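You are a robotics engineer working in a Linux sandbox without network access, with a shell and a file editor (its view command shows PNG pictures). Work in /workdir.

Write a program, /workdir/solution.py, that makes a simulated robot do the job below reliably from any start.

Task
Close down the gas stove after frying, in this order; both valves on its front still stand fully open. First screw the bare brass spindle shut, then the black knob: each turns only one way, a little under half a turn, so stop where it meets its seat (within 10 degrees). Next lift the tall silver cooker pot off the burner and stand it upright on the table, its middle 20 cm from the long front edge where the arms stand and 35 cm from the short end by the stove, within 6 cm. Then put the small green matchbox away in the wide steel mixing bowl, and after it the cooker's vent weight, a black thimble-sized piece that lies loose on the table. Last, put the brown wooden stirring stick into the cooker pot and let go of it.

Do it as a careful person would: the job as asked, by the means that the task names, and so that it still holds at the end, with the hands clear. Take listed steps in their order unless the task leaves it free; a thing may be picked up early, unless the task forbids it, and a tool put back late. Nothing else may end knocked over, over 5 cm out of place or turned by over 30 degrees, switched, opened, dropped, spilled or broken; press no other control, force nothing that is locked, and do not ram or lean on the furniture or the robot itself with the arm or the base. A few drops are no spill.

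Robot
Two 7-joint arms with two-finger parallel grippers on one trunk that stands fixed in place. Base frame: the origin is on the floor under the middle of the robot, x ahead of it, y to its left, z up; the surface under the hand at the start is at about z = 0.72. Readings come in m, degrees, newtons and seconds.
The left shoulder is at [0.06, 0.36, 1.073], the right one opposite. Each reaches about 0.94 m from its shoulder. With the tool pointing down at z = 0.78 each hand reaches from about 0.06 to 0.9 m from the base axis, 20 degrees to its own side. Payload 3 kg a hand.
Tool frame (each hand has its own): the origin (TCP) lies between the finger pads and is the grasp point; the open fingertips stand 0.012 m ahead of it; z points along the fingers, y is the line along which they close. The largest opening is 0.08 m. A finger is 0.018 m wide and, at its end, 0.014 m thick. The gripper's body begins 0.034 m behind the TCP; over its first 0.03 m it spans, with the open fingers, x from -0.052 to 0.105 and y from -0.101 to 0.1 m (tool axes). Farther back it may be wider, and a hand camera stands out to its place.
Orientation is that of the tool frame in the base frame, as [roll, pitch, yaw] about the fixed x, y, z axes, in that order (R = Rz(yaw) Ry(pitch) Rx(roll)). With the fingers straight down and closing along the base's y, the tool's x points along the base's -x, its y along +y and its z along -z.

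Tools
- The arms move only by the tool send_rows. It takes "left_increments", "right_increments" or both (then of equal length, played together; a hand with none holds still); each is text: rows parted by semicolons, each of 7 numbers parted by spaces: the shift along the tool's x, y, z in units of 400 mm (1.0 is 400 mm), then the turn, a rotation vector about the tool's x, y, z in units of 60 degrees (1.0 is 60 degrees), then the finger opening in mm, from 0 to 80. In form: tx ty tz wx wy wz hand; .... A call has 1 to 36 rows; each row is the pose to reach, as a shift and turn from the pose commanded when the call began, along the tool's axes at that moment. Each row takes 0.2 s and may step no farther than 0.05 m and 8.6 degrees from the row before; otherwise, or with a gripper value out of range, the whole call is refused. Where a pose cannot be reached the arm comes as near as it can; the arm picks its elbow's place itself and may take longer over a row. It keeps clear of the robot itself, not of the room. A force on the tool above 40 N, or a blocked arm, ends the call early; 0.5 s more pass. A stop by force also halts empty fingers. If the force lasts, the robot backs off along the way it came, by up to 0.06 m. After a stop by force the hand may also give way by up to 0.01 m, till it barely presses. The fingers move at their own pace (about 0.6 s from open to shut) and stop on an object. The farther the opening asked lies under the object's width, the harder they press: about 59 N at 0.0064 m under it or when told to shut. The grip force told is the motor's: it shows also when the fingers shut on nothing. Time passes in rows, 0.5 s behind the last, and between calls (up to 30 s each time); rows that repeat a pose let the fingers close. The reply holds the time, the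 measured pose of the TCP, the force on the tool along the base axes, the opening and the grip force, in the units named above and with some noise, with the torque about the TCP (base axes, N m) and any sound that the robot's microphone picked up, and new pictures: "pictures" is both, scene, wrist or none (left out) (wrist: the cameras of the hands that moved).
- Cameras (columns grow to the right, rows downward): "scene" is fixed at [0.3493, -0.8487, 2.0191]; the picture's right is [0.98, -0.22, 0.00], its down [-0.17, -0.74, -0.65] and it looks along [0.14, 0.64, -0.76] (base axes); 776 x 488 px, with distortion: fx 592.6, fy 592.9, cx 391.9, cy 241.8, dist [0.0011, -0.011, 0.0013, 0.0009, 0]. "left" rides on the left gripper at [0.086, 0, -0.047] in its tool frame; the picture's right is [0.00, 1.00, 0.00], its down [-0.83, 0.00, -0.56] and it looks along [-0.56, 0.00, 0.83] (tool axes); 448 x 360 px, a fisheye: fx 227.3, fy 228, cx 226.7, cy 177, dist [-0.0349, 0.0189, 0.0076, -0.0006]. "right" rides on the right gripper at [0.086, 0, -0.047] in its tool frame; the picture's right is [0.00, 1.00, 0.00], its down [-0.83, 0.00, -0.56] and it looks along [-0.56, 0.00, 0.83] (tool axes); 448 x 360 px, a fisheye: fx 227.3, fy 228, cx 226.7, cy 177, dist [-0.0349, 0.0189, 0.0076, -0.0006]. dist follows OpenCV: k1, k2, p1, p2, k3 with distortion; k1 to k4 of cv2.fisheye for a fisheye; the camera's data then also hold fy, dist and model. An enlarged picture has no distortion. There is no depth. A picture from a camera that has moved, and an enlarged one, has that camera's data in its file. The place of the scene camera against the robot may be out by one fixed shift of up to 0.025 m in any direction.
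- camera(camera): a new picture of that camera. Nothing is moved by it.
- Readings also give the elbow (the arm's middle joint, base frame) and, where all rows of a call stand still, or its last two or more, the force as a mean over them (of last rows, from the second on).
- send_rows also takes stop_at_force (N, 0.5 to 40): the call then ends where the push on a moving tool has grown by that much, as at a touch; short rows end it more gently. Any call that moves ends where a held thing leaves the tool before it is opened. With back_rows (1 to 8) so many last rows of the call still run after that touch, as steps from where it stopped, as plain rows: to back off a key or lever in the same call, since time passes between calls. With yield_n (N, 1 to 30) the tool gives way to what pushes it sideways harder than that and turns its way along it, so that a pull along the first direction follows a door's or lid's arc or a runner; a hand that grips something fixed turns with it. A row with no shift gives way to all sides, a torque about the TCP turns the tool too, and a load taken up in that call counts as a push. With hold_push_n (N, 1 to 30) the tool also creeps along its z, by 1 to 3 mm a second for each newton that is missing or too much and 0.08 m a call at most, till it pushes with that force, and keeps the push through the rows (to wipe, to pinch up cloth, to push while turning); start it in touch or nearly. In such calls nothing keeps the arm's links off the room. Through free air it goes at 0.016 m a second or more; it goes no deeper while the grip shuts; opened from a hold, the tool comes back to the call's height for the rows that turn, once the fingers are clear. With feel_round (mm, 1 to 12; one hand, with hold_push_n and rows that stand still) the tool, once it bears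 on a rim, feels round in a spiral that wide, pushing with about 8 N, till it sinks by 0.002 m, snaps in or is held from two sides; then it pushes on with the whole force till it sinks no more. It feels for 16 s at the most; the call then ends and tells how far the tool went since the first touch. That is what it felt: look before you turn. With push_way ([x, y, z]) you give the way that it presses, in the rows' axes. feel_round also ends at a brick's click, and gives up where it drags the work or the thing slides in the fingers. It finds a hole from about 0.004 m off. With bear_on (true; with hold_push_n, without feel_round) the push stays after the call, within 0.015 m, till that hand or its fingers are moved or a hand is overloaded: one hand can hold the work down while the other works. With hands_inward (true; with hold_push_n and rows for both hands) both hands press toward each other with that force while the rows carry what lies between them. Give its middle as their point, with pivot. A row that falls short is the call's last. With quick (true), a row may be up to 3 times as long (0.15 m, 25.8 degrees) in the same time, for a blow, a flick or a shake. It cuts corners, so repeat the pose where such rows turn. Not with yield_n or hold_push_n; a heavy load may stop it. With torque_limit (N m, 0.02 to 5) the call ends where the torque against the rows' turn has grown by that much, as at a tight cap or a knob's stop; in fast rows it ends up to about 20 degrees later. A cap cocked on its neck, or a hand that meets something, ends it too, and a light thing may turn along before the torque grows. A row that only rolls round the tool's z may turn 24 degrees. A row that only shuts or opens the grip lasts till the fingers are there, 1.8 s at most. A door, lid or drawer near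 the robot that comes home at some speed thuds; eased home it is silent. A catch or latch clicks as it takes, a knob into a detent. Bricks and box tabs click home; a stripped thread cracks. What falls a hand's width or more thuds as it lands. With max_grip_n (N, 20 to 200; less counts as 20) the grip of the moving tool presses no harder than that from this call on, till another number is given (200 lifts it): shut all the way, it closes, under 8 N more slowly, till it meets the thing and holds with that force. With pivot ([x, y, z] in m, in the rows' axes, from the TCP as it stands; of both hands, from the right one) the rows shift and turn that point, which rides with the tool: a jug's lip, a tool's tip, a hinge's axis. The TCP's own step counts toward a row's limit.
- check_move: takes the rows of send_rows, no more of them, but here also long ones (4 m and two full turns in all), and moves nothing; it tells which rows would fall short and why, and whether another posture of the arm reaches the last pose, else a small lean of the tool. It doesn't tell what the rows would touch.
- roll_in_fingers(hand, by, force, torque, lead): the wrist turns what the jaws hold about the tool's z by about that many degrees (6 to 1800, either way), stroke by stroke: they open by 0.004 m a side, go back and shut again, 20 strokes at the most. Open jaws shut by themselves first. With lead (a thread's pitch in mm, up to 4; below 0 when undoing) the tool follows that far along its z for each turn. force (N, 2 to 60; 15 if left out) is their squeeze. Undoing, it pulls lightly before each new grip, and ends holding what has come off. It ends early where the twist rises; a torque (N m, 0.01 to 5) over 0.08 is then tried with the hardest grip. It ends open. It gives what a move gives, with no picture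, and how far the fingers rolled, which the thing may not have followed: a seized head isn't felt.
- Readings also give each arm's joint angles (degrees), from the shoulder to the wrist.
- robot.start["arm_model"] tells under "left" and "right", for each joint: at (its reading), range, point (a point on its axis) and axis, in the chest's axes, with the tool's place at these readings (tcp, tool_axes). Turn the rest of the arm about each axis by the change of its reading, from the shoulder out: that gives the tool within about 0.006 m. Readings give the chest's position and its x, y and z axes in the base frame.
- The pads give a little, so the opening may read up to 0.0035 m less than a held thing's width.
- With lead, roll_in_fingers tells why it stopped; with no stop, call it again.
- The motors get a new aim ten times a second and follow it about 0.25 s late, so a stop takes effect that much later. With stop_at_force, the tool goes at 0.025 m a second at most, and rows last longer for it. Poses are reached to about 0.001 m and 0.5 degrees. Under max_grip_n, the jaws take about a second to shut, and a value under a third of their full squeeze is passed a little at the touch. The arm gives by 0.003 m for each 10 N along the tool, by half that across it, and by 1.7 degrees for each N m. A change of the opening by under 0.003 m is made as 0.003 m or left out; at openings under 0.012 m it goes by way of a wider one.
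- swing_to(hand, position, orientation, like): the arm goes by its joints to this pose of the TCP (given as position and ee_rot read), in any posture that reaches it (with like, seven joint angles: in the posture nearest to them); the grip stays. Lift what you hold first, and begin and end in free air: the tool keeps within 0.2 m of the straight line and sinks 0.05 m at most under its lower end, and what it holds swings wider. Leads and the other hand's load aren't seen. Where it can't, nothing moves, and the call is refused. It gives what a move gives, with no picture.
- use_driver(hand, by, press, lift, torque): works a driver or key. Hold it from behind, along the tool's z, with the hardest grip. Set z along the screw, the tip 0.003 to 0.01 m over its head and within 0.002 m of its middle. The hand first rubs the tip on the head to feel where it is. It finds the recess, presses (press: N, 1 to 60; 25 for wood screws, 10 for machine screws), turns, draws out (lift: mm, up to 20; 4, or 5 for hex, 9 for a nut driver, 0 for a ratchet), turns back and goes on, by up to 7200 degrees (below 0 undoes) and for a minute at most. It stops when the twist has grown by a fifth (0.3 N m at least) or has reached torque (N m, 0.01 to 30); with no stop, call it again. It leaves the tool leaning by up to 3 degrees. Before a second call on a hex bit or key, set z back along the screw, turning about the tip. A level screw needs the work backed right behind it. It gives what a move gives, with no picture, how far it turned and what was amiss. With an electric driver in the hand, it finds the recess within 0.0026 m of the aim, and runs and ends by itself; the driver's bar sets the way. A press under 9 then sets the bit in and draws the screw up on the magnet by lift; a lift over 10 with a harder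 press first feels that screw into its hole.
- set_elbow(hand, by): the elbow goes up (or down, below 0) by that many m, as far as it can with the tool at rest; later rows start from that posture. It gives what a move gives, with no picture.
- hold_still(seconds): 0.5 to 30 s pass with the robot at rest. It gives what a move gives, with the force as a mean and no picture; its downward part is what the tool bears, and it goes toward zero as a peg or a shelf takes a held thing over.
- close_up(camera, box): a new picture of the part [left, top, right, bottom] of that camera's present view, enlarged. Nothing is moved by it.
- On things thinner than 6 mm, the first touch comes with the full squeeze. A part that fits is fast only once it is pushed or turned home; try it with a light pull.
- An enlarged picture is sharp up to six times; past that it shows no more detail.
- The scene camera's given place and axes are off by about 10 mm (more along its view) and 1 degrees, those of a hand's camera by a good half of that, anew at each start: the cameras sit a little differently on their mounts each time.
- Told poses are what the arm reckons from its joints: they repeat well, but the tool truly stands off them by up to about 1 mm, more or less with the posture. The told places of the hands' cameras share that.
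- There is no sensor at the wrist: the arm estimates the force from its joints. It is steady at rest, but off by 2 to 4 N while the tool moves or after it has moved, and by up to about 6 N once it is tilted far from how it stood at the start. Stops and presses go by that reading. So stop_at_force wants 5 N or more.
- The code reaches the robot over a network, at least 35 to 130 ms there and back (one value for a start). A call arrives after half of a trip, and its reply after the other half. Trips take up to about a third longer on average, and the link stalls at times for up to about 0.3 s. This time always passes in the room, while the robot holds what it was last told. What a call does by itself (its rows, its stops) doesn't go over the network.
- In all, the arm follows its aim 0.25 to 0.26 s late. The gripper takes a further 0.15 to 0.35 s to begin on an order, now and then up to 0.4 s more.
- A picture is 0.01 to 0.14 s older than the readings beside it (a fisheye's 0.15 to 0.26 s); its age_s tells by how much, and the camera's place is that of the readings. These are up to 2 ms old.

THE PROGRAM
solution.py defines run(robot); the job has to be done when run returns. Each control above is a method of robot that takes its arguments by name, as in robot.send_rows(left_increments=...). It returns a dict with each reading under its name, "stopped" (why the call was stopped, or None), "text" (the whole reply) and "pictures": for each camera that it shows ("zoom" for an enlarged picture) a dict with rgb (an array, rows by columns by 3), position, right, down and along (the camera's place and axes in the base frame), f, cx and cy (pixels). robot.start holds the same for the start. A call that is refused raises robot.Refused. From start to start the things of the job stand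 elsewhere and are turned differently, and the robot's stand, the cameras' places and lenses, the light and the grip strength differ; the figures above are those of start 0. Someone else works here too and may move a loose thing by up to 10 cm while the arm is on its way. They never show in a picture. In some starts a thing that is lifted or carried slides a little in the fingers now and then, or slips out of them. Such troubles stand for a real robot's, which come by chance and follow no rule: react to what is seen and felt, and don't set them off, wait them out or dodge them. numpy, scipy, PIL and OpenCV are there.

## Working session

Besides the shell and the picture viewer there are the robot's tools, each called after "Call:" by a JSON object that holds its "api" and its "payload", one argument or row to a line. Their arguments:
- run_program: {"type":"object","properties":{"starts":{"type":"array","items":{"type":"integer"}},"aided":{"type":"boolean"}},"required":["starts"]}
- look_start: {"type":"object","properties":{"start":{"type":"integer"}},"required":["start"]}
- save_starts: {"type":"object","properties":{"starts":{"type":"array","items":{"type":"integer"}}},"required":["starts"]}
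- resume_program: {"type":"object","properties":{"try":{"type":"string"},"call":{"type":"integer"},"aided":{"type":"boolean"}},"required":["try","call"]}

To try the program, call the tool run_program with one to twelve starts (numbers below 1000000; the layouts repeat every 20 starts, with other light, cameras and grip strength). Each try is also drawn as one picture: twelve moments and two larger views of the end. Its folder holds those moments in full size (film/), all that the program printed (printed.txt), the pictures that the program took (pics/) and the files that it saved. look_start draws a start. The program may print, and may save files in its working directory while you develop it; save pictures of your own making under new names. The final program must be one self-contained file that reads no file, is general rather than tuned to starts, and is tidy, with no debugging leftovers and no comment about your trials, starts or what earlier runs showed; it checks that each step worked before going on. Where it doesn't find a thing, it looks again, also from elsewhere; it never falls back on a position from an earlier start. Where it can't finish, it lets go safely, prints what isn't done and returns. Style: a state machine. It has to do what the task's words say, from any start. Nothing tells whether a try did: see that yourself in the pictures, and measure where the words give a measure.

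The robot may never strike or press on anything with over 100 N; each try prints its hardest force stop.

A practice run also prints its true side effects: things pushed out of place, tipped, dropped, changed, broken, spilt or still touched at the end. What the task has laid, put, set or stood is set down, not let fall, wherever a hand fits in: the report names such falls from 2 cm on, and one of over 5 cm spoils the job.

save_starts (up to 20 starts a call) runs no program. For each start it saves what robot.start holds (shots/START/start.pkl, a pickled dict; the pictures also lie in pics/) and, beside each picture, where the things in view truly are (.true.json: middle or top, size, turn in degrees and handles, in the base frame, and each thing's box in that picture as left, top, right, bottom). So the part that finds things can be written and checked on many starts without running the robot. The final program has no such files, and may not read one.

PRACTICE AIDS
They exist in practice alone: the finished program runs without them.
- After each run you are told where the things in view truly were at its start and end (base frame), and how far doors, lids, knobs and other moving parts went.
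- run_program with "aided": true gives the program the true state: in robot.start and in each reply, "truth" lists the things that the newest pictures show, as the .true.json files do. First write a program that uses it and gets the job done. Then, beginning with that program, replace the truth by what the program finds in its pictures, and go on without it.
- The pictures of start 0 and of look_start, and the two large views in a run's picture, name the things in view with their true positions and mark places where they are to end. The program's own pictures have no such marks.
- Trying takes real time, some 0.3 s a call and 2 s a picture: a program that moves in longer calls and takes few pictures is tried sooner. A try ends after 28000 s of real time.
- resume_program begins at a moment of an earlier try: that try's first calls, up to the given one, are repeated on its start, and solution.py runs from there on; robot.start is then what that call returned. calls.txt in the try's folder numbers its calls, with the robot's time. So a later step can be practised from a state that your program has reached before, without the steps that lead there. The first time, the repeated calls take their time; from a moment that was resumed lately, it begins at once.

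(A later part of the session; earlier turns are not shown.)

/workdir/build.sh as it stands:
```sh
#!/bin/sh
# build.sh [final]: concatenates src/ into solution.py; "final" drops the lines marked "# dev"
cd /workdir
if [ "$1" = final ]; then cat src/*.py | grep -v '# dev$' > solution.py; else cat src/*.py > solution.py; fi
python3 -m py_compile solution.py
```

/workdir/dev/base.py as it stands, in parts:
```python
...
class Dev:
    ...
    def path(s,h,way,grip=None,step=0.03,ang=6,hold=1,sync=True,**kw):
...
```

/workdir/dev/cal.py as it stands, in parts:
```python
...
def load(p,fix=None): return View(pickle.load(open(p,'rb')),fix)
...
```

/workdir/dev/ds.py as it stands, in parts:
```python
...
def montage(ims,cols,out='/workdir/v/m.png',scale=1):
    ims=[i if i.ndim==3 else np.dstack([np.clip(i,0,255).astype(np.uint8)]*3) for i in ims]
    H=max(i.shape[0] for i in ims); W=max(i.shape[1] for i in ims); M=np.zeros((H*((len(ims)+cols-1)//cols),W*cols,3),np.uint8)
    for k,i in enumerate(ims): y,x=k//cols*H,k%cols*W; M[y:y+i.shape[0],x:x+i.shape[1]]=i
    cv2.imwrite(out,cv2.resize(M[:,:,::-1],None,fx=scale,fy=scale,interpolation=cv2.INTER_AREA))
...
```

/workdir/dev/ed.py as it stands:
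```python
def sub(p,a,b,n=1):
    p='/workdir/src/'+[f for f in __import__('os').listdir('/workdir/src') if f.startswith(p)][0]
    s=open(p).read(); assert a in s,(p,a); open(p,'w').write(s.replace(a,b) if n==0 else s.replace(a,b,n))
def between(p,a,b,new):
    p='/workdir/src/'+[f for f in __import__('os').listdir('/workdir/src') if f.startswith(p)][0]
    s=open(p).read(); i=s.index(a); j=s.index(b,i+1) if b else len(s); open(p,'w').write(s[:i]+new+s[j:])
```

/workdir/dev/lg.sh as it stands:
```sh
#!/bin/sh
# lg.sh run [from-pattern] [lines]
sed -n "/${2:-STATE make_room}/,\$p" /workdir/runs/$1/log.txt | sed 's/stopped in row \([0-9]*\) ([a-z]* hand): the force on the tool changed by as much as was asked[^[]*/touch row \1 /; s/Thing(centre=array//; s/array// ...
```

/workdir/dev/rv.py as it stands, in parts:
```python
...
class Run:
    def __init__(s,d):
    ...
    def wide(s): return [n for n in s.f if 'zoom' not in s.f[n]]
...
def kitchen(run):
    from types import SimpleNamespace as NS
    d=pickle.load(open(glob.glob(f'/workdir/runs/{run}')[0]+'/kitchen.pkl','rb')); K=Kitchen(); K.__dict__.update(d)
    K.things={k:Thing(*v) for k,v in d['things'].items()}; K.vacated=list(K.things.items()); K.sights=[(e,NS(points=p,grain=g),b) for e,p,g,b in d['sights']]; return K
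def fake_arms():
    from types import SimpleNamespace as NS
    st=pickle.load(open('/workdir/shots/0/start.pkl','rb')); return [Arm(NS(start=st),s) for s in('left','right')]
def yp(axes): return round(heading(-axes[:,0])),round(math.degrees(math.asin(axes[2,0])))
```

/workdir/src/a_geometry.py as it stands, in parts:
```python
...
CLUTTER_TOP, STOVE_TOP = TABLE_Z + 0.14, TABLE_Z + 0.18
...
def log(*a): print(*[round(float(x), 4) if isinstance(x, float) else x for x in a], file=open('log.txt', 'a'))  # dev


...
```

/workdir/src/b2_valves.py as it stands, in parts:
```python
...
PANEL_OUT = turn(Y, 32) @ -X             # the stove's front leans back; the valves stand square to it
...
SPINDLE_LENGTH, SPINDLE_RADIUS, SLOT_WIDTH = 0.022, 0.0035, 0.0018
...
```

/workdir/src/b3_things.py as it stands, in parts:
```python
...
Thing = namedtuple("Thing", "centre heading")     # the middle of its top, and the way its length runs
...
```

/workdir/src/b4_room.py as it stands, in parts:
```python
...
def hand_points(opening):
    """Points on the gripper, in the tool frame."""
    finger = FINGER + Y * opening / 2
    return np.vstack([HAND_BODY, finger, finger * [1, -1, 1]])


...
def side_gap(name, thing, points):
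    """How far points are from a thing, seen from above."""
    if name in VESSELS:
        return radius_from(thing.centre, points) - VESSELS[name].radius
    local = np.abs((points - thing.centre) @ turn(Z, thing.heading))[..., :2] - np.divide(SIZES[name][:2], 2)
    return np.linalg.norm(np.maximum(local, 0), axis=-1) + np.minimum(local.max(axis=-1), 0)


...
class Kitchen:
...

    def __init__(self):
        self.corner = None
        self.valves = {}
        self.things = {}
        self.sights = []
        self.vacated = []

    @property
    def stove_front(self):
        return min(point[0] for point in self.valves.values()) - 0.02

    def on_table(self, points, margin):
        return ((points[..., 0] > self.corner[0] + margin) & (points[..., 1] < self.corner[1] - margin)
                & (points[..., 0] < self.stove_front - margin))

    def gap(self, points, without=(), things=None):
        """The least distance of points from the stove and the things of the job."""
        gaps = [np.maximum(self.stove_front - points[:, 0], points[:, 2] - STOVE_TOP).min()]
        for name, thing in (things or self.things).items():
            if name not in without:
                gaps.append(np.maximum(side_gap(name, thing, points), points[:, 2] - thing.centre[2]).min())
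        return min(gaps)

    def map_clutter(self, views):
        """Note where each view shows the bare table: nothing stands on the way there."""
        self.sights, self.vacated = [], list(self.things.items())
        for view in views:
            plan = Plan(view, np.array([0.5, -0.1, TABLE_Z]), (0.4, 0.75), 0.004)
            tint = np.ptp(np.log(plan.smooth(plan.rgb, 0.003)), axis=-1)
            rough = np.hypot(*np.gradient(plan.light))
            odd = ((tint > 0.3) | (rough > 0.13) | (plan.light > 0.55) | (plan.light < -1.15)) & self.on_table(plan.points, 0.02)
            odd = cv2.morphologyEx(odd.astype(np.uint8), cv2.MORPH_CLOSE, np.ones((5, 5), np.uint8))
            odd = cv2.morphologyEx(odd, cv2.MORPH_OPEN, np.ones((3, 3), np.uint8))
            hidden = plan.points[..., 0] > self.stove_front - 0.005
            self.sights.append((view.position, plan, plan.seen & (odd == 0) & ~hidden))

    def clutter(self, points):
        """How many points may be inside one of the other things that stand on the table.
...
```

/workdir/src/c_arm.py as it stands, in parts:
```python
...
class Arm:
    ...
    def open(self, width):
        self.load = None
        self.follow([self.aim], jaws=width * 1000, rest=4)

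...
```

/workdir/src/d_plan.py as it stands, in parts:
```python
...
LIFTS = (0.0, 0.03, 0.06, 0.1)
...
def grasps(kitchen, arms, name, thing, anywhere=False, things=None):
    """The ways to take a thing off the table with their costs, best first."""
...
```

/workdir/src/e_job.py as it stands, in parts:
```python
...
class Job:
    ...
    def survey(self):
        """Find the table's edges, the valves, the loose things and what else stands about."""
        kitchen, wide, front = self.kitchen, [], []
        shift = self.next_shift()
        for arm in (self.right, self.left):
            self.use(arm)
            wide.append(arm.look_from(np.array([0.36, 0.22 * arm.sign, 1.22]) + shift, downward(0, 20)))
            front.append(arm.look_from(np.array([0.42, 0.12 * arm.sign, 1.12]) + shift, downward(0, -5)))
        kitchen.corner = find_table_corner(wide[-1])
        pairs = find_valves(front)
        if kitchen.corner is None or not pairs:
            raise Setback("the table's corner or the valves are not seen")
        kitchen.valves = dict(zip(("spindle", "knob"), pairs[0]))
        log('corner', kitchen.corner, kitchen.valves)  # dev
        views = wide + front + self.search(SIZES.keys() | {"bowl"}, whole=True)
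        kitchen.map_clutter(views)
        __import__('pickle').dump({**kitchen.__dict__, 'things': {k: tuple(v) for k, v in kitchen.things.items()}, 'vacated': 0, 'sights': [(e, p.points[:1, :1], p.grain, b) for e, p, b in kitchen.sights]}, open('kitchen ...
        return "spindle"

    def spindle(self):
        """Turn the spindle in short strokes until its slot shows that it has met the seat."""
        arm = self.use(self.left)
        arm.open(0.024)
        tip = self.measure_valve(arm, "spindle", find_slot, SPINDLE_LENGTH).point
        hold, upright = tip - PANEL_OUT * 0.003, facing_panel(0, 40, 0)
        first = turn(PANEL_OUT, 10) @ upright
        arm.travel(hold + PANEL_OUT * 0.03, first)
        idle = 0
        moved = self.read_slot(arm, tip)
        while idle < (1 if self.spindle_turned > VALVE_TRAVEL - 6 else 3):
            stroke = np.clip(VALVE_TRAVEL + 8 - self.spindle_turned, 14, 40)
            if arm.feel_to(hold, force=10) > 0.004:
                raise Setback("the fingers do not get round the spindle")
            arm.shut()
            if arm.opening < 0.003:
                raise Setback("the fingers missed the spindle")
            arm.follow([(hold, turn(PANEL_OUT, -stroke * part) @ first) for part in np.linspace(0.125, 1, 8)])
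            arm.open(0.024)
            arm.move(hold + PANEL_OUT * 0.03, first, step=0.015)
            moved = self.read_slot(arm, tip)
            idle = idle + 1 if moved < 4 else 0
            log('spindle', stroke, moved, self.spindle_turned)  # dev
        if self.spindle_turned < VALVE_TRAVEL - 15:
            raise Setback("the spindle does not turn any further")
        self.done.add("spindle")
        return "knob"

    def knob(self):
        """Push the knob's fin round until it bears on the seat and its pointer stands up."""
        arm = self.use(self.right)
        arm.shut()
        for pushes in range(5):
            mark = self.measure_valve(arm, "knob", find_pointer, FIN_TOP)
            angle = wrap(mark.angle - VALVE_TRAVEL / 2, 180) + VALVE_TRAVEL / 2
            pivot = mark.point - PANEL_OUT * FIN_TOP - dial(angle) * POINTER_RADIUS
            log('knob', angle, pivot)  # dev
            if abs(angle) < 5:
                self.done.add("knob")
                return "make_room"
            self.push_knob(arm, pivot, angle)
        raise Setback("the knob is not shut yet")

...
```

View /workdir/start0/pics/000_scene.png

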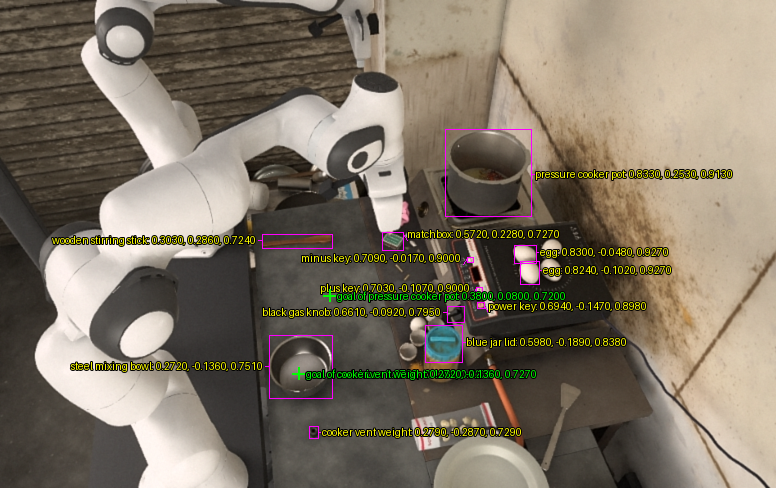

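```bash
cd /workdir; ls runs; ls runs/019_start0 runs/019_start0/pics | head -100; python3 -c "
import json
j=json.load(open('shots/0/pics/000_scene.true.json')) if __import__('os').path.exists('shots/0/pics/000_scene.true.json') else None
print(json.dumps(j)[:3000])"; ls shots shots/0 shots/0/*
```

```text
002_start1
003_start1
004_start1
005_start1
006_start1
007_start16
007_start2
007_start8
008_start1
009_start16
009_start8
010_start16
011_start16
012_start0
013_start0
013_start8
014_start0
015_start0
016_start23
016_start25
016_start26
016_start28
016_start31
016_start36
017_start0
017_start23
018_start0
019_start0
019_start11
019_start17
runs/019_start0:
calls.txt
film
film.png
log.txt
pics
printed.txt
solution.py

runs/019_start0/pics:
000_left.json
000_left.png
000_right.json
000_right.png
000_scene.json
000_scene.png
004_right.json
004_right.png
005_zoom.json
005_zoom.png
006_zoom.json
006_zoom.png
010_left.json
010_left.png
011_zoom.json
011_zoom.png
012_zoom.json
012_zoom.png
014_right.json
014_right.png
017_right.json
017_right.png
021_left.json
021_left.png
023_left.json
023_left.png
025_left.json
025_left.png
026_zoom.json
026_zoom.png
027_zoom.json
027_zoom.png
029_zoom.json
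029_zoom.png
030_zoom.json
030_zoom.png
032_left.json
032_left.png
033_zoom.json
033_zoom.png
034_zoom.json
034_zoom.png
035_zoom.json
035_zoom.png
036_zoom.json
036_zoom.png
039_left.json
039_left.png
040_zoom.json
040_zoom.png
041_zoom.json
041_zoom.png
042_zoom.json
042_zoom.png
043_zoom.json
043_zoom.png
047_right.json
047_right.png
048_zoom.json
048_zoom.png
049_zoom.json
049_zoom.png
050_zoom.json
050_zoom.png
052_right.json
052_right.png
055_right.json
055_right.png
060_left.json
060_left.png
061_zoom.json
061_zoom.png
064_left.json
064_left.png
065_zoom.json
065_zoom.png
068_left.json
068_left.png
069_zoom.json
069_zoom.png
077_left.json
077_left.png
078_zoom.json
078_zoom.png
086_left.json
086_left.png
087_zoom.json
087_zoom.png
094_left.json
094_left.png
{"time_s": 0.0, "things": [{"name": "black gas knob", "centre": [0.661, -0.092, 0.795], "handles": [[0.657, -0.092, 0.798]], "moves": "turns", "axis": [-0.85, 0.0, 0.53], "pivot": [0.671, -0.092, 0.788], "now": 160.0, "shut_open": [0.0, 160.0], "box": [447, 306, 464, 322]}, {"name": "pressure cooker pot", "centre": [0.833, 0.253, 0.913], "size": [0.22, 0.22, 0.135], "yaw": -90.0, "tilt": 0, "foot_top_z": [0.845, 0.98], "box": [445, 129, 531, 216]}, {"name": "cooking table", "top": [0.535, -0.316, 0.72], "size": [1.478, 0.704], "yaw": -90.0}, {"name": "matchbox", "centre": [0.572, 0.228, 0.727], "size": [0.05, 0.036, 0.015], "yaw": -42.0, "tilt": 0, "foot_top_z": [0.72, 0.735], "box": [382, 232, 403, 250]}, {"name": "steel mixing bowl", "centre": [0.272, -0.136, 0.751], "size": [0.146, 0.146, 0.062], "yaw": 73.0, "tilt": 0, "foot_top_z": [0.72, 0.782], "box": [269, 335, 332, 398]}, {"name": "cooker vent weight", "centre": [0.279, -0.287, 0.729], "size": [0.019, 0.019, 0.018], "yaw": 101.0, "tilt": 0, "foot_top_z":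 [0.72, 0.738], "box": [309, 426, 318, 438]}, {"name": "wooden stirring stick", "centre": [0.303, 0.286, 0.724], "size": [0.2, 0.024, 0.009], "yaw": 175.0, "tilt": 0, "foot_top_z": [0.72, 0.729], "box": [262, 234, 332, 248]}, {"name": "plus key", "centre": [0.703, -0.107, 0.9], "handles": [[0.703, -0.107, 0.901]], "moves": "slides", "axis": [0.22, -0.01, -0.98], "now": -0.0, "shut_open": [0.0, 0.002], "box": [476, 287, 482, 293]}, {"name": "power key", "centre": [0.694, -0.147, 0.898], "handles": [[0.693, -0.147, 0.9]], "moves": "slides", "axis": [0.22, -0.01, -0.98], "now": -0.0, "shut_open": [0.0, 0.002], "box": [477, 302, 484, 308]}, {"name": "minus key", "centre": [0.709, -0.017, 0.9], "handles": [[0.709, -0.017, 0.901]], "moves": "slides", "axis": [0.22, -0.01, -0.98], "now": -0.0, "shut_open": [0.0, 0.002], "box": [467, 257, 473, 262]}, {"name": "blue jar lid", "centre": [0.598, -0.189, 0.838], "size": [0.081, 0.081, 0.028], "yaw": -90.0, "tilt": 0, "foot_top_z": [0.824, 0.853], "box": [425, 325, 462, 362]}, {"name": "egg", "centre": [0.824, -0.102, 0.927], "size": [0.042, 0.042, 0.056], "yaw": 169.0, "tilt": 94, "foot_top_z": [0.897, 0.956], "box": [520, 261, 539, 284]}, {"name": "egg", "centre": [0.83, -0.048, 0.927], "size": [0.042, 0.042, 0.056], "yaw": 22.0, "tilt": 94, "foot_top_z": [0.897, 0.956], "box": [514, 245, 536, 263]}]}
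shots/0/start.pkl

shots:
0
1
10
11
12
13
14
15
16
17
18
19
2
3
4
5
6
7
8
9

shots/0:
pics
start.pkl

shots/0/pics:
000_left.json
000_left.png
000_left.true.json
000_right.json
000_right.png
000_right.true.json
000_scene.json
000_scene.png
000_scene.true.json
```

```bash
cd /workdir; ./build.sh; sh dev/lg.sh 019_start0 "STATE matchbox" 40; cat runs/019_start0/calls.txt | tail -70 | cut -c1-120; cat > /tmp/a.py <<'E'
exec(open('/workdir/dev/rv.py').read())
R=Run('019_start0')
w=R.wide(); print(w)
montage([R[n].rgb for n in [17,23,32,60]],2)
E
python3 /tmp/a.py
```

```text
STATE matchbox
grasp matchbox left [0.5722 0.2241 0.7359] [(3.55, 'l', True), (4.16, 'l', False), (4.73, 'l', False)] -42 -15
spot left matchbox (([0.5715, 0.2294, 0.735 ]), 137)
down 0.002 [ 0.2 -1.2 -0.1]
shut 0.0357 0.036 [ 0.1 -1.4 -0.1]
place matchbox [ 0.2653 -0.1228  0.752 ] [1.13] -75 0
vessel ([ 0.2754, -0.1319,  0.782 ]), heading=0.0) [0.77, 0.22, 0.21]
lowered 0.002 [ 0.4 -0.5  0.4] 0.0356
STATE weight
grasp weight left [ 0.2776 -0.2876  0.7359] [(0.57, 'r', False), (0.57, 'r', False), (0.58, 'r', False)] -135 15
  bore [ 0.2816 -0.2856  0.73  ] [1.64]
spot left weight (([ 0.2802, -0.2854,  0.738 ]), 0)
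down 0.0025 [ 0.3 -0.8  1. ]
shut 0.0181 0.019 [ 0.3 -1.   0.9]
place weight [ 0.2803 -0.1583  0.7853] [2.96] -75 30
vessel ([ 0.2734, -0.1319,  0.782 ]), heading=0.0) [0.66, 0.24, 0.23]
lowered 0.0021 [ 0.1 -1.3  0.3] 0.0181
STATE stick
short left [0.24 0.66 1.18] [-1.9 -2.3 -0.5] 0.4 [-7.5, -51.2, -35.9, 137.0, -26.9, 88.2, -31.0]
grasp stick right [0.2245 0.2927 0.734 ] [(0.52, 'r', True), (0.67, 'r', False), (0.9, 'r', False)] 174 0
short right [0.2245 0.2927 0.934 ] [ 1.2 -1.7 -3.4] 0.4 [48.5, 34.5, 32.1, 96.5, -21.1, 55.6, -86.2]
spot right stick None
short right [ 0.24 -0.66  1.18] [-4.8 -0.5 -1.4] 0.5 [-19.5, -45.7, -29.2, 137.6, -20.3, 84.6, -38.3]
spot left stick (([0.3048, 0.2843, 0.726 ]), -6)
grasp stick right [0.2251 0.2922 0.734 ] [(0.52, 'r', True), (0.67, 'r', False), (0.9, 'r', False)] 174 0
short right [0.2251 0.2922 0.934 ] [-4.2 -0.5 -1.6] 0.4 [47.0, 35.0, 34.4, 96.5, -23.0, 56.1, -84.9]
spot right stick None
short right [ 0.24 -0.66  1.18] [-0.4 -0.8 -3.2] 0.3 [-22.5, -43.9, -27.1, 137.8, -18.4, 83.2, -40.2]
spot left stick (([0.3046, 0.2848, 0.726 ]), -6)
grasp stick right [0.225  0.2929 0.734 ] [(0.52, 'r', True), (0.67, 'r', False), (0.9, 'r', False)] 174 0
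short right [0.225  0.2929 0.934 ] [-5.8  0.   1.7] 0.4 [45.8, 35.3, 36.2, 96.3, -24.0, 56.6, -84.1]
spot right stick None
short right [ 0.24 -0.66  1.18] [-1.3 -0.3 -5. ] 0.6 [-24.1, -43.4, -26.2, 138.0, -17.3, 82.9, -41.3]
spot left stick (([0.3034, 0.2847, 0.726 ]), -6)
grasp stick right [0.2238 0.2927 0.734 ] [(0.52, 'r', True), (0.67, 'r', False), (0.9, 'r', False)] 174 0
short right [0.2238 0.2927 0.934 ] [-1.8 -1.4 -3.8] 0.5 [43.8, 36.5, 38.4, 96.4, -26.0, 56.9, -83.0]
spot right stick None
spot left stick (([0.3047, 0.2848, 0.726 ]), -6)
grasp stick right [0.2251 0.2928 0.734 ] [(0.52, 'r', True), (0.67, 'r', False), (0.9, 'r', False)] 174 0
spot right stick None
404 866.4 s send_rows
405 870.9 s send_rows
406 871.1 s camera
407 875.0 s send_rows
408 875.2 s check_move
409 882.7 s send_rows
410 883.8 s send_rows
411 883.9 s camera
412 891.0 s send_rows
413 892.0 s send_rows
414 895.8 s send_rows
415 896.0 s camera
416 899.1 s send_rows
417 899.2 s check_move
418 906.2 s send_rows
419 907.1 s send_rows
420 907.2 s camera
421 914.3 s send_rows
422 915.2 s send_rows
423 919.4 s send_rows
424 919.5 s camera
425 922.5 s send_rows
426 922.6 s check_move
427 929.6 s send_rows
428 930.5 s send_rows
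429 930.6 s camera
430 937.9 s send_rows
431 938.7 s send_rows
432 942.6 s send_rows
433 942.7 s camera
434 946.0 s send_rows
435 946.2 s check_move
436 953.2 s send_rows
437 954.0 s send_rows
438 954.2 s camera
439 961.5 s send_rows
440 962.3 s send_rows
441 966.0 s send_rows
442 966.1 s camera
443 969.1 s send_rows
444 969.2 s check_move
445 976.4 s send_rows
446 977.2 s send_rows
447 977.4 s camera
448 984.5 s send_rows
449 985.3 s send_rows
450 989.0 s send_rows
451 989.1 s camera
452 992.9 s send_rows
453 993.0 s check_move
454 1000.0 s send_rows
455 1000.2 s camera
456 1007.4 s send_rows
457 1012.0 s send_rows
458 1012.1 s camera
459 1015.4 s send_rows
460 1015.6 s check_move
461 1022.7 s send_rows
462 1022.9 s camera
463 1030.2 s send_rows
464 1033.6 s send_rows
465 1033.7 s camera
466 1037.3 s send_rows
467 1037.4 s check_move
468 1044.9 s send_rows
469 1045.1 s camera
470 1052.3 s send_rows
471 1056.9 s send_rows
472 1057.1 s camera
473 1060.4 s send_rows
[4, 10, 14, 17, 21, 23, 25, 32, 39, 47, 52, 55, 60, 64, 68, 77, 86, 94, 103, 111, 120, 128, 131, 148, 152, 173, 177, 182, 185, 199, 202, 217, 222, 224, 228, 233, 238, 252, 255, 260, 264, 269, 278, 283, 288, 293, 298, 303, 308, 311, 316, 319, 325, 329, 333, 337, 341, 344, 349, 352, 357, 360, 364, 368, 373, 377, 383, 387, 391, 395, 399, 402, 406, 410, 414, 417, 421, 425, 429, 432, 436, 440, 445, 449, 454, 459, 464, 468, 473, 478, 483, 487, 492, 497, 502, 506, 510, 513, 518, 521, 525, 528]
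```

View /workdir/v/m.png

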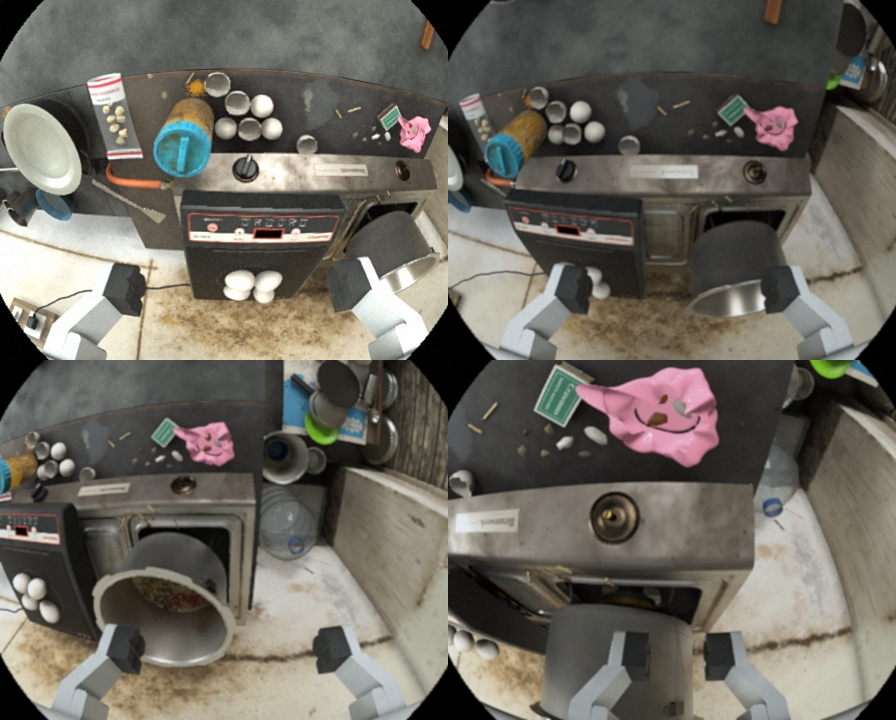

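```bash
cd /workdir; grep -h -E "^(corner|valve|knob|pot )" runs/019_start*/log.txt runs/018*/log.txt | cut -c1-200; cat dev/lay.py | head -30
```

```text
corner [0.1748 0.4233 0.72  ] {'spindle': array([0.678, 0.282, 0.792]), 'knob': array([ 0.678, -0.098,  0.792])}
valve spindle [0.6526 0.2728 0.8007] 0.0004 [160, 160]
valve knob [ 0.6429 -0.0892  0.7943] 0.0004 [160, 160]
knob 160.0 [ 0.6721 -0.093   0.7882]
valve knob [ 0.6519 -0.0836  0.807 ] 0.0 [57, 57]
knob 57.0 [ 0.6725 -0.0928  0.7871]
valve knob [ 0.6536 -0.0929  0.8122] 0.0002 [0, 0]
knob 0.0 [ 0.6715 -0.0929  0.788 ]
pot Thing(centre=array([0.829, 0.252, 0.98 ]), heading=0.0) [0.7, 0.44, 0.27]
pot up [ 1.9 -0.8 -8. ] 0.0047
pot down 0.0252 [ 0.7 -0.1 -8.3]
pot Thing(centre=array([0.3568, 0.0673, 0.855 ]), heading=0.0) [0.66, 0.31, 0.22]
pot Thing(centre=array([0.3568, 0.0673, 0.855 ]), heading=0.0) [0.64, 0.29, 0.2]
pot up [ 1.3  0.6 -8.8] 0.003
pot down 0.0099 [ 0.2  0.3 -9.4]
pot Thing(centre=array([0.3688, 0.0663, 0.855 ]), heading=0.0) [0.66, 0.32, 0.28]
corner [0.2277 0.4226 0.72  ] {'spindle': array([0.732, 0.284, 0.792]), 'knob': array([ 0.726, -0.096,  0.792])}
valve spindle [0.7021 0.2719 0.7999] 0.0002 [160, 160]
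valve knob [ 0.6918 -0.0874  0.7941] 0.0002 [160, 160]
knob 160.0 [ 0.7211 -0.0911  0.7881]
valve knob [ 0.7002 -0.0823  0.8067] 0.0002 [61, 61]
knob 61.0 [ 0.7211 -0.0919  0.7873]
valve knob [ 0.7027 -0.0916  0.812 ] 0.0 [0, 0]
knob 0.0 [ 0.7206 -0.0916  0.7879]
pot Thing(centre=array([0.878, 0.252, 0.98 ]), heading=0.0) [0.79, 0.38, 0.22]
pot up [-0.5  1.2 -9.7] 0.0049
pot down 0.0129 [ 0.7  1.2 -6.4]
pot Thing(centre=array([0.4207, 0.0696, 0.855 ]), heading=0.0) [0.74, 0.22, 0.21]
corner [0.2332 0.4758 0.72  ] {'spindle': array([0.728, 0.334, 0.792]), 'knob': array([ 0.726, -0.046,  0.792])}
valve spindle [0.7023 0.3224 0.8005] 0.0004 [161, 160]
valve knob [ 0.6935 -0.0385  0.793 ] 0.0001 [160, 160]
knob 160.0 [ 0.7227 -0.0423  0.7869]
valve knob [ 0.7013 -0.0326  0.8061] 0.0004 [61, 61]
knob 61.0 [ 0.7222 -0.0422  0.7867]
valve knob [ 0.704  -0.0421  0.8112] 0.0008 [0, 0]
knob 0.0 [ 0.722  -0.0421  0.787 ]
pot Thing(centre=array([0.88 , 0.302, 0.98 ]), heading=0.0) [0.7, 0.38, 0.2]
pot up [ -0.2  -0.6 -11.2] 0.0049
pot down 0.0087 [-0.6 -1.7 -8.2]
pot Thing(centre=array([0.4312, 0.1218, 0.855 ]), heading=0.0) [0.7, 0.2, 0.19]
import json,numpy as np,cv2
def truth(s):
    T={}
    for c in ['scene','right','left']:
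        for t in json.load(open(f'/workdir/shots/{s}/pics/000_{c}.true.json'))['things']: T.setdefault(t['name'],t)
    return T
if __name__=='__main__':
  ims=[]
  for s in range(20):
    T=truth(s); off=np.array(T['cooking table']['top'][:2])-[0.535,-0.316]
    im=np.full((260,440,3),255,np.uint8); S=400
    px=lambda p:(int((0.5-p[1])*S),int((0.72-p[0])*S))
    cv2.rectangle(im,px((0.183,0.423)),px((0.887,-1)),(0,0,0),1); cv2.line(im,px((0.66,0.42)),px((0.66,-0.2)),(0,0,0),2)
    cv2.circle(im,px((0.383,0.073)),int(0.11*S),(0,160,0),1); cv2.circle(im,px((0.598,-0.189)),int(0.042*S),(200,100,0),-1)
    cv2.circle(im,px((0.572,0.228)),10,(0,200,0),-1); cv2.circle(im,px((0.598,0.32)),20,(200,100,255),-1)
    for p in [(0.529,-0.141),(0.568,-0.108),(0.572,-0.068),(0.615,-0.088),(0.617,-0.129),(0.618,-0.048),(0.642,0.025)]: cv2.circle(im,px(p),8,(150,150,150),1)
    c=lambda n:np.array(T[n]['centre'][:2])-off
    cv2.circle(im,px(c('steel mixing bowl')),int(0.073*S),(100,100,100),2); cv2.circle(im,px(c('cooker vent weight')),4,(0,0,0),-1)
    y=np.radians(T['wooden stirring stick']['yaw']); d=np.array([np.cos(y),np.sin(y)])*0.1; k=c('wooden stirring stick')
    cv2.line(im,px(k-d),px(k+d),(30,90,180),8); cv2.circle(im,px(k+d),3,(0,0,255),-1)
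    cv2.putText(im,f'{s} {off.round(2)}',(5,250),0,0.5,(0,0,0)); ims.append(im)
  cv2.imwrite('v/m.png',np.vstack([np.hstack(ims[i:i+4]) for i in range(0,20,4)]))grep: runs/018*/log.txt: No such file or directory
```

```bash
cd /workdir; cat > /tmp/e.py <<'E'
exec(open('/workdir/dev/ed.py').read())
between('b4','    def __init__(self):\n        self.corner','    def on_table','''    def __init__(self):
        self.corner = None
        self.stove_front = None
        self.valves = {}
        self.things = {}
        self.sights = []
        self.vacated = []

''')
between('b4','    def gap(self','    def map_clutter','''    def stove_gap(self, points):
        """The distances from the stove: its leaning panel, the two valves and the cooktop over the knob."""
        spindle, knob = self.valves["spindle"], self.valves["knob"]
        ahead, above = self.stove_front - points[:, 0], points[:, 2] - STOVE_TOP
        panel = np.max([ahead, above, (points - spindle) @ PANEL_OUT], axis=0)
        cooktop = np.max([ahead, above, points[:, 1] - (spindle[1] + knob[1]) / 2], axis=0)
        valves = [np.linalg.norm(points - foot - PANEL_OUT * 0.008, axis=1) - radius
                  for foot, radius in ((spindle, 0.016), (knob, 0.028))]
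        return np.min([panel, cooktop, *valves], axis=0)

    def gap(self, points, without=(), things=None):
        """The least distance of points from the stove and the things of the job."""
        gaps = [self.stove_gap(points).min()]
        for name, thing in (things or self.things).items():
            if name not in without:
                gaps.append(np.maximum(side_gap(name, thing, points), points[:, 2] - thing.centre[2]).min())
        return min(gaps)

''')
sub('e_','''        log('corner', kitchen.corner''','''        kitchen.stove_front = np.mean(pairs[0], axis=0)[0] - 0.022
        log('corner', kitchen.corner''')
sub('e_','''        self.done.add("spindle")
''','''        self.kitchen.valves["spindle"] = tip - PANEL_OUT * SPINDLE_LENGTH
        self.done.add("spindle")
''')
sub('e_','''                self.done.add("knob")
''','''                self.kitchen.valves["knob"] = pivot
                self.done.add("knob")
''')
E
python3 /tmp/e.py; cat > /tmp/a.py <<'E'
exec(open('/workdir/dev/rv.py').read())
K=kitchen('019_start0'); K.stove_front=.656; K.valves={'spindle':np.array([.671,.272,.788]),'knob':np.array([.671,-.092,.788])}
arms=fake_arms()
K.things['pot']=Thing(np.array([.38,.073,.855]),0)
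t=K.things['matchbox']; print(t)
for c,g in grasps(K,arms[:1],'matchbox',t)[:10]:
    hand=g.position+hand_points(g.opening)@g.axes.T
    print(round(c,2),yp(g.axes),g.width,round(K.gap(np.vstack([hand+Z*l for l in LIFTS]),('matchbox',)),4),K.clutter(hand))
E
python3 /tmp/a.py
```

```text
Traceback (most recent call last):
  File "/tmp/a.py", line 2, in <module>
    K=kitchen('019_start0'); K.stove_front=.656; K.valves={'spindle':np.array([.671,.272,.788]),'knob':np.array([.671,-.092,.788])}
  File "<string>", line 30, in kitchen
FileNotFoundError: [Errno 2] No such file or directory: '/workdir/runs/019_start0/kitchen.pkl'
```

```bash
cd /workdir; grep -n "stove_front" src/*.py; ./build.sh
```

```text
src/b4_room.py:61:        self.stove_front = None
src/b4_room.py:69:                & (points[..., 0] < self.stove_front - margin))
src/b4_room.py:74:        ahead, above = self.stove_front - points[:, 0], points[:, 2] - STOVE_TOP
src/b4_room.py:99:            hidden = plan.points[..., 0] > self.stove_front - 0.005
src/e_job.py:70:        kitchen.stove_front = np.mean(pairs[0], axis=0)[0] - 0.022
src/e_job.py:197:        x = kitchen.stove_front - 0.05
```

Call:
{"api": "run_program", "payload": {
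  "starts": [0,3,8,12]
}}

```text
start 0: the program ran to its end; ended at 419 s after 327 calls; force stops 0; side effects: none; picture: runs/020_start0/film.png
truly, at the start (base frame, m): black gas knob middle [0.661, -0.092, 0.795], turned to 160.0 degrees (shut 0.0, open 160.0); pressure cooker pot middle [0.833, 0.253, 0.913], turned -90.0 degrees; cooking table top [0.535, -0.316, 0.72], turned -90.0 degrees; matchbox middle [0.572, 0.228, 0.727], turned -42.0 degrees; steel mixing bowl middle [0.272, -0.136, 0.751], turned 73.0 degrees; cooker vent weight middle [0.279, -0.287, 0.729], turned 101.0 degrees; wooden stirring stick middle [0.303, 0.286, 0.724], turned 175.0 degrees; plus key middle [0.703, -0.107, 0.9], slid to -0.0 (shut 0.0, open 0.002); power key middle [0.694, -0.147, 0.898], slid to -0.0 (shut 0.0, open 0.002); minus key middle [0.709, -0.017, 0.9], slid to -0.0 (shut 0.0, open 0.002); blue jar lid middle [0.598, -0.189, 0.838], turned -90.0 degrees; egg middle [0.824, -0.102, 0.927], turned 169.0 degrees; egg middle [0.83, -0.048, 0.927], turned 22.0 degrees
truly, at the end (base frame, m): black gas knob middle [0.661, -0.092, 0.795], turned to 0.0 degrees (shut 0.0, open 160.0); pressure cooker pot middle [0.371, 0.072, 0.788], turned -91.0 degrees; cooking table top [0.535, -0.316, 0.72], turned -90.0 degrees; matchbox middle [0.271, -0.141, 0.731], turned -88.0 degrees; steel mixing bowl middle [0.272, -0.136, 0.751], turned 73.0 degrees; cooker vent weight middle [0.279, -0.287, 0.729], turned 101.0 degrees; wooden stirring stick middle [0.303, 0.286, 0.724], turned 175.0 degrees
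truly, parts that move: black gas knob turns from 0 (shut) to 160 (open) degrees: 160 at the start, -0 to 160 on the way, 0 at the end; plus key slides from 0 (shut) to 2 (open) mm: -0 at the start, -0 to -0 on the way, -0 at the end; power key slides from 0 (shut) to 2 (open) mm: -0 at the start, -0 to -0 on the way, -0 at the end; minus key slides from 0 (shut) to 2 (open) mm: -0 at the start, -0 to -0 on the way, -0 at the end; brass gas spindle turns from 0 (shut) to 160 (open) degrees: 160 at the start, -0 to 160 on the way, 0 at the end; matchbox tray slides from 0 (shut) to 36 (open) mm: 0 at the start, 0 to 0 on the way, 0 at the end
make_room: no hand gets at the weight
weight: no hand gets at the weight
weight: no hand gets at the weight
weight: no hand gets at the weight
weight: no hand gets at the weight
weight: no hand gets at the weight
weight: no hand gets at the weight
not done: put the vent weight in the bowl
not done: put the stick in the pot

start 3: the program ran to its end; ended at 332 s after 224 calls; force stops 0; side effects: matchbox was dropped, not set down; matchbox was let fall 40 cm into its place; picture: runs/020_start3/film.png
truly, at the start (base frame, m): brass gas spindle middle [0.661, 0.272, 0.795], turned to 160.0 degrees (shut 0.0, open 160.0); black gas knob middle [0.661, -0.092, 0.795], turned to 160.0 degrees (shut 0.0, open 160.0); pressure cooker pot middle [0.833, 0.253, 0.913], turned -90.0 degrees; cooking table top [0.535, -0.316, 0.72], turned -90.0 degrees; matchbox middle [0.572, 0.228, 0.727], turned -42.0 degrees; steel mixing bowl middle [0.342, -0.322, 0.751], turned -109.0 degrees; cooker vent weight middle [0.477, -0.345, 0.729], turned -28.0 degrees; wooden stirring stick middle [0.388, 0.252, 0.724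], turned 8.0 degrees; power key middle [0.694, -0.147, 0.898], slid to -0.0 (shut 0.0, open 0.002); plus key middle [0.703, -0.107, 0.9], slid to -0.0 (shut 0.0, open 0.002); blue jar lid middle [0.598, -0.189, 0.838], turned -90.0 degrees; minus key middle [0.709, -0.017, 0.9], slid to -0.0 (shut 0.0, open 0.002); egg middle [0.823, -0.102, 0.927], turned 169.0 degrees; egg middle [0.83, -0.048, 0.927], turned 22.0 degrees; turmeric jar middle [0.598, -0.189, 0.781], turned -90.0 degrees
truly, at the end (base frame, m): brass gas spindle middle [0.661, 0.272, 0.795], turned to 0.0 degrees (shut 0.0, open 160.0); black gas knob middle [0.661, -0.092, 0.795], turned to 0.0 degrees (shut 0.0, open 160.0); pressure cooker pot middle [0.382, 0.074, 0.788], turned -92.0 degrees; cooking table top [0.535, -0.316, 0.72], turned -90.0 degrees; matchbox middle [0.442, 0.592, 0.308], turned -15.0 degrees; steel mixing bowl middle [0.342, -0.322, 0.751], turned -109.0 degrees; cooker vent weight middle [0.477, -0.345, 0.729], turned -28.0 degrees; wooden stirring stick middle [0.388, 0.252, 0.724], turned 8.0 degrees
truly, parts that move: brass gas spindle turns from 0 (shut) to 160 (open) degrees: 160 at the start, -0 to 160 on the way, 0 at the end; black gas knob turns from 0 (shut) to 160 (open) degrees: 160 at the start, -0 to 160 on the way, 0 at the end; power key slides from 0 (shut) to 2 (open) mm: -0 at the start, -0 to -0 on the way, -0 at the end; plus key slides from 0 (shut) to 2 (open) mm: -0 at the start, -0 to -0 on the way, -0 at the end; minus key slides from 0 (shut) to 2 (open) mm: -0 at the start, -0 to -0 on the way, -0 at the end; matchbox tray slides from 0 (shut) to 36 (open) mm: 0 at the start, 0 to 1.2 on the way, 1.2 at the end
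make_room: no hand gets at the weight
matchbox: the bowl is not seen
matchbox: the bowl is not seen
matchbox: the bowl is not seen
matchbox: the bowl is not seen
matchbox: the bowl is not seen
matchbox: the bowl is not seen
not done: put the matchbox in the bowl
not done: put the vent weight in the bowl
not done: put the stick in the pot

start 8: the program ran to its end; ended at 728 s after 536 calls; force stops 0; side effects: none; picture: runs/020_start8/film.png
truly, at the start (base frame, m): brass gas spindle middle [0.761, 0.372, 0.795], turned to 160.0 degrees (shut 0.0, open 160.0); black gas knob middle [0.761, 0.008, 0.795], turned to 160.0 degrees (shut 0.0, open 160.0); pressure cooker pot middle [0.933, 0.353, 0.913], turned -90.0 degrees; cooking table top [0.635, -0.216, 0.72], turned -90.0 degrees; matchbox middle [0.672, 0.328, 0.727], turned -42.0 degrees; steel mixing bowl middle [0.349, -0.121, 0.751], turned -8.0 degrees; cooker vent weight middle [0.288, -0.287, 0.729], turned -108.0 degrees; wooden stirring stick middle [0.523, 0.441, 0.724], turned 19.0 degrees; blue jar lid middle [0.698, -0.089, 0.838], turned -90.0 degrees; power key middle [0.794, -0.047, 0.898], slid to -0.0 (shut 0.0, open 0.002); plus key middle [0.803, -0.007, 0.9], slid to -0.0 (shut 0.0, open 0.002)
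truly, at the end (base frame, m): brass gas spindle middle [0.761, 0.371, 0.795], turned to 0.0 degrees (shut 0.0, open 160.0); black gas knob middle [0.761, 0.007, 0.795], turned to 0.0 degrees (shut 0.0, open 160.0); pressure cooker pot middle [0.379, 0.177, 0.788], turned -89.0 degrees; cooking table top [0.635, -0.216, 0.72], turned -90.0 degrees; matchbox middle [0.346, -0.129, 0.731], turned -104.0 degrees; steel mixing bowl middle [0.349, -0.121, 0.751], turned -8.0 degrees; cooker vent weight middle [0.352, -0.092, 0.733], turned -70.0 degrees; wooden stirring stick middle [0.375, 0.176, 0.768], turned -76.0 degrees
truly, parts that move: brass gas spindle turns from 0 (shut) to 160 (open) degrees: 160 at the start, -0 to 160 on the way, 0 at the end; black gas knob turns from 0 (shut) to 160 (open) degrees: 160 at the start, -0 to 160 on the way, 0 at the end; power key slides from 0 (shut) to 2 (open) mm: -0 at the start, -0 to -0 on the way, -0 at the end; plus key slides from 0 (shut) to 2 (open) mm: -0 at the start, -0 to -0 on the way, -0 at the end; minus key slides from 0 (shut) to 2 (open) mm: -0 at the start, -0 to -0 on the way, -0 at the end; matchbox tray slides from 0 (shut) to 36 (open) mm: 0 at the start, 0 to 0 on the way, 0 at the end
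make_room: the weight is not seen from close by
make_room: the weight is not seen from close by
make_room: the weight is not seen from close by
weight: no hand gets at the weight
weight: no hand gets at the weight
weight: no hand gets at the weight
weight: the weight is not seen from close by
stick: the left arm was stopped (stopped in row 4 (left hand): the held thing left the tool; the commanded pose is now the measured one)
stick: the pot is not seen
stick: the pot is not seen
stick: the pot is not seen
stick: the pot is not seen
stick: the pot is not seen
not done: put the stick in the pot

start 12: the program ran to its end; ended at 565 s after 353 calls; force stops 0; side effects: none; picture: runs/020_start12/film.png
truly, at the start (base frame, m): brass gas spindle middle [0.661, 0.322, 0.795], turned to 160.0 degrees (shut 0.0, open 160.0); black gas knob middle [0.661, -0.042, 0.795], turned to 160.0 degrees (shut 0.0, open 160.0); pressure cooker pot middle [0.833, 0.303, 0.913], turned -90.0 degrees; cooking table top [0.535, -0.266, 0.72], turned -90.0 degrees; matchbox middle [0.572, 0.278, 0.727], turned -42.0 degrees; steel mixing bowl middle [0.358, -0.136, 0.751], turned -15.0 degrees; cooker vent weight middle [0.473, -0.098, 0.729], turned -93.0 degrees; wooden stirring stick middle [0.376, 0.267, 0.724], turned -62.0 degrees; power key middle [0.694, -0.097, 0.898], slid to -0.0 (shut 0.0, open 0.002)
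truly, at the end (base frame, m): brass gas spindle middle [0.661, 0.322, 0.795], turned to 0.0 degrees (shut 0.0, open 160.0); black gas knob middle [0.661, -0.042, 0.795], turned to 0.0 degrees (shut 0.0, open 160.0); pressure cooker pot middle [0.374, 0.121, 0.788], turned -93.0 degrees; cooking table top [0.535, -0.266, 0.72], turned -90.0 degrees; matchbox middle [0.354, -0.144, 0.731], turned -105.0 degrees; steel mixing bowl middle [0.358, -0.136, 0.751], turned -15.0 degrees; cooker vent weight middle [0.365, -0.103, 0.733], turned -16.0 degrees; wooden stirring stick middle [0.372, 0.119, 0.767], turned -74.0 degrees
truly, parts that move: brass gas spindle turns from 0 (shut) to 160 (open) degrees: 160 at the start, -0 to 160 on the way, 0 at the end; black gas knob turns from 0 (shut) to 160 (open) degrees: 160 at the start, 0 to 160 on the way, 0 at the end; power key slides from 0 (shut) to 2 (open) mm: -0 at the start, -0 to -0 on the way, -0 at the end; plus key slides from 0 (shut) to 2 (open) mm: -0 at the start, -0 to -0 on the way, -0 at the end; minus key slides from 0 (shut) to 2 (open) mm: -0 at the start, -0 to -0 on the way, -0 at the end; matchbox tray slides from 0 (shut) to 36 (open) mm: 0 at the start, 0 to 0 on the way, 0 at the end
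knob: the knob is not shut yet
stick: the right arm was stopped (stopped in row 5 (right hand): the held thing left the tool; the commanded pose is now the measured one)
stick: the right arm was stopped (stopped in row 5 (right hand): the held thing left the tool; the commanded pose is now the measured one)
stick: the right arm was stopped (stopped in row 4 (right hand): the held thing left the tool; the commanded pose is now the measured one)
stick: the pot is not seen
stick: the pot is not seen
stick: the pot is not seen
not done: put the stick in the pot
```

```bash
cd /workdir; echo; sh dev/lg.sh 020_start0 "STATE make_room" 70
```

```text
STATE make_room
spot left bowl (([ 0.2656, -0.1319,  0.782 ]), 0)
spot left stick (([0.304, 0.285, 0.726]), -6)
room stick False False 0.5211
room weight False True []
spot left bowl (([ 0.2677, -0.1319,  0.782 ]), 0)
  bore [ 0.5658 -0.1516  0.73  ] ['blob']
  bore [ 0.5868 -0.0998  0.73  ] ['blob']
  bore [0.6036 0.2488 0.73  ] ['blob']
  bore [ 0.591 -0.153  0.73 ] ['blob', 0.43]
spot left weight (([ 0.6034, -0.1502,  0.738 ]), 0)
SETBACK make_room no hand gets at the weight
STATE make_room
spot left bowl (([ 0.2656, -0.1319,  0.782 ]), 0)
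spot left stick (([0.3045, 0.2853, 0.726 ]), -6)
room stick False False 0.5211
room weight False False 4.8158
STATE pot
pot ([0.8291, 0.2518, 0.98  ]), heading=0.0) [0.7, 0.42, 0.29]
pot up [ 2.2  1.4 -9. ] 0.0047
pot down 0.0048 [ 0.7 -0.5 -6.1]
pot down 0.0036 [ 0.3  0.  -5. ]
pot down 0.0024 [-0.2  0.3 -4.4]
pot down 0.0012 [ 2.1 -1.4 -2.5]
pot ([0.368 , 0.0709, 0.855 ]), heading=0.0) [0.64, 0.32, 0.22]
STATE matchbox
grasp matchbox left [0.5719 0.2239 0.7359] [(3.28, 'l', True), (4.04, 'l', False), (4.6, 'l', False)] -43 -15
spot left matchbox (([0.5718, 0.2293, 0.735 ]), 137)
down 0.0017 [ 0.9 -0.1  2.5]
shut 0.0357 0.036 [ 1.1 -0.1  2. ]
place matchbox [ 0.2646 -0.1446  0.752 ] [1.83] -90 0
vessel ([ 0.2726, -0.1309,  0.782 ]), heading=0.0) [0.78, 0.22, 0.21]
lowered 0.0008 [-0.2  0.5  1.6] 0.0357
STATE weight
grasp weight right [ 0.6034 -0.1502  0.7359] [(4.82, 'r', True), (4.89, 'r', False), (5.06, 'l', False)] 0 -15
short right [ 0.6034 -0.1502  0.8759] [-1.9 -1.5 -2.3] 0.4 [31.7, 19.5, -10.4, 130.5, -7.2, 16.9, 29.0]
  bore [ 0.6004 -0.1102  0.73  ] ['blob']
  bore [ 0.5384 -0.1102  0.73  ] ['blob']
  bore [ 0.5514 -0.1622  0.73  ] ['blob']
  bore [ 0.6004 -0.0662  0.73  ] ['blob']
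  bore [ 0.6524 -0.1122  0.73  ] ['blob']
  bore [ 0.5774 -0.1482  0.73  ] ['blob']
spot right weight None
  bore [ 0.5672 -0.1544  0.73  ] ['blob']
  bore [ 0.5868 -0.1012  0.73  ] ['blob']
  bore [ 0.5952 -0.1474  0.73  ] ['blob', 0.42]
spot left weight (([ 0.5992, -0.153 ,  0.738 ]), 0)
grasp weight right [ 0.5992 -0.153   0.7359] [(4.53, 'r', True), (4.58, 'r', False), (4.76, 'l', False)] 0 -15
  bore [ 0.5992 -0.111   0.73  ] ['blob']
  bore [ 0.5992 -0.07    0.73  ] ['blob']
  bore [ 0.5502 -0.163   0.73  ] ['blob']
  bore [ 0.5272 -0.111   0.73  ] ['blob']
  bore [ 0.6392 -0.144   0.73  ] ['blob']
  bore [ 0.5772 -0.148   0.73  ] ['blob']
spot right weight None
  bore [ 0.6456 -0.0774  0.73  ] ['blob']
  bore [ 0.5644 -0.1502  0.73  ] ['blob']
  bore [ 0.5994 -0.0648  0.73  ] ['blob']
  bore [ 0.591  -0.1418  0.73  ] ['blob']
  bore [ 0.591  -0.1012  0.73  ] ['blob']
  bore [ 0.6498 -0.1152  0.73  ] ['blob', 0.51]
spot left weight (([ 0.643, -0.112,  0.738]), 0)
spot left bowl (([ 0.2656, -0.1319,  0.782 ]), 0)
  bore [ 0.647  -0.0802  0.73  ] ['blob']
  bore [ 0.5812 -0.0998  0.73  ] ['blob']
  bore [ 0.6498 -0.1166  0.73  ] ['blob']
  bore [ 0.563  -0.1558  0.73  ] ['blob']
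  bore [ 0.5994 -0.0676  0.73  ] ['blob']
  bore [ 0.6372 -0.1712  0.73  ] ['blob', 0.38]
spot left weight (([ 0.638 , -0.1728,  0.738 ]), 0)
```

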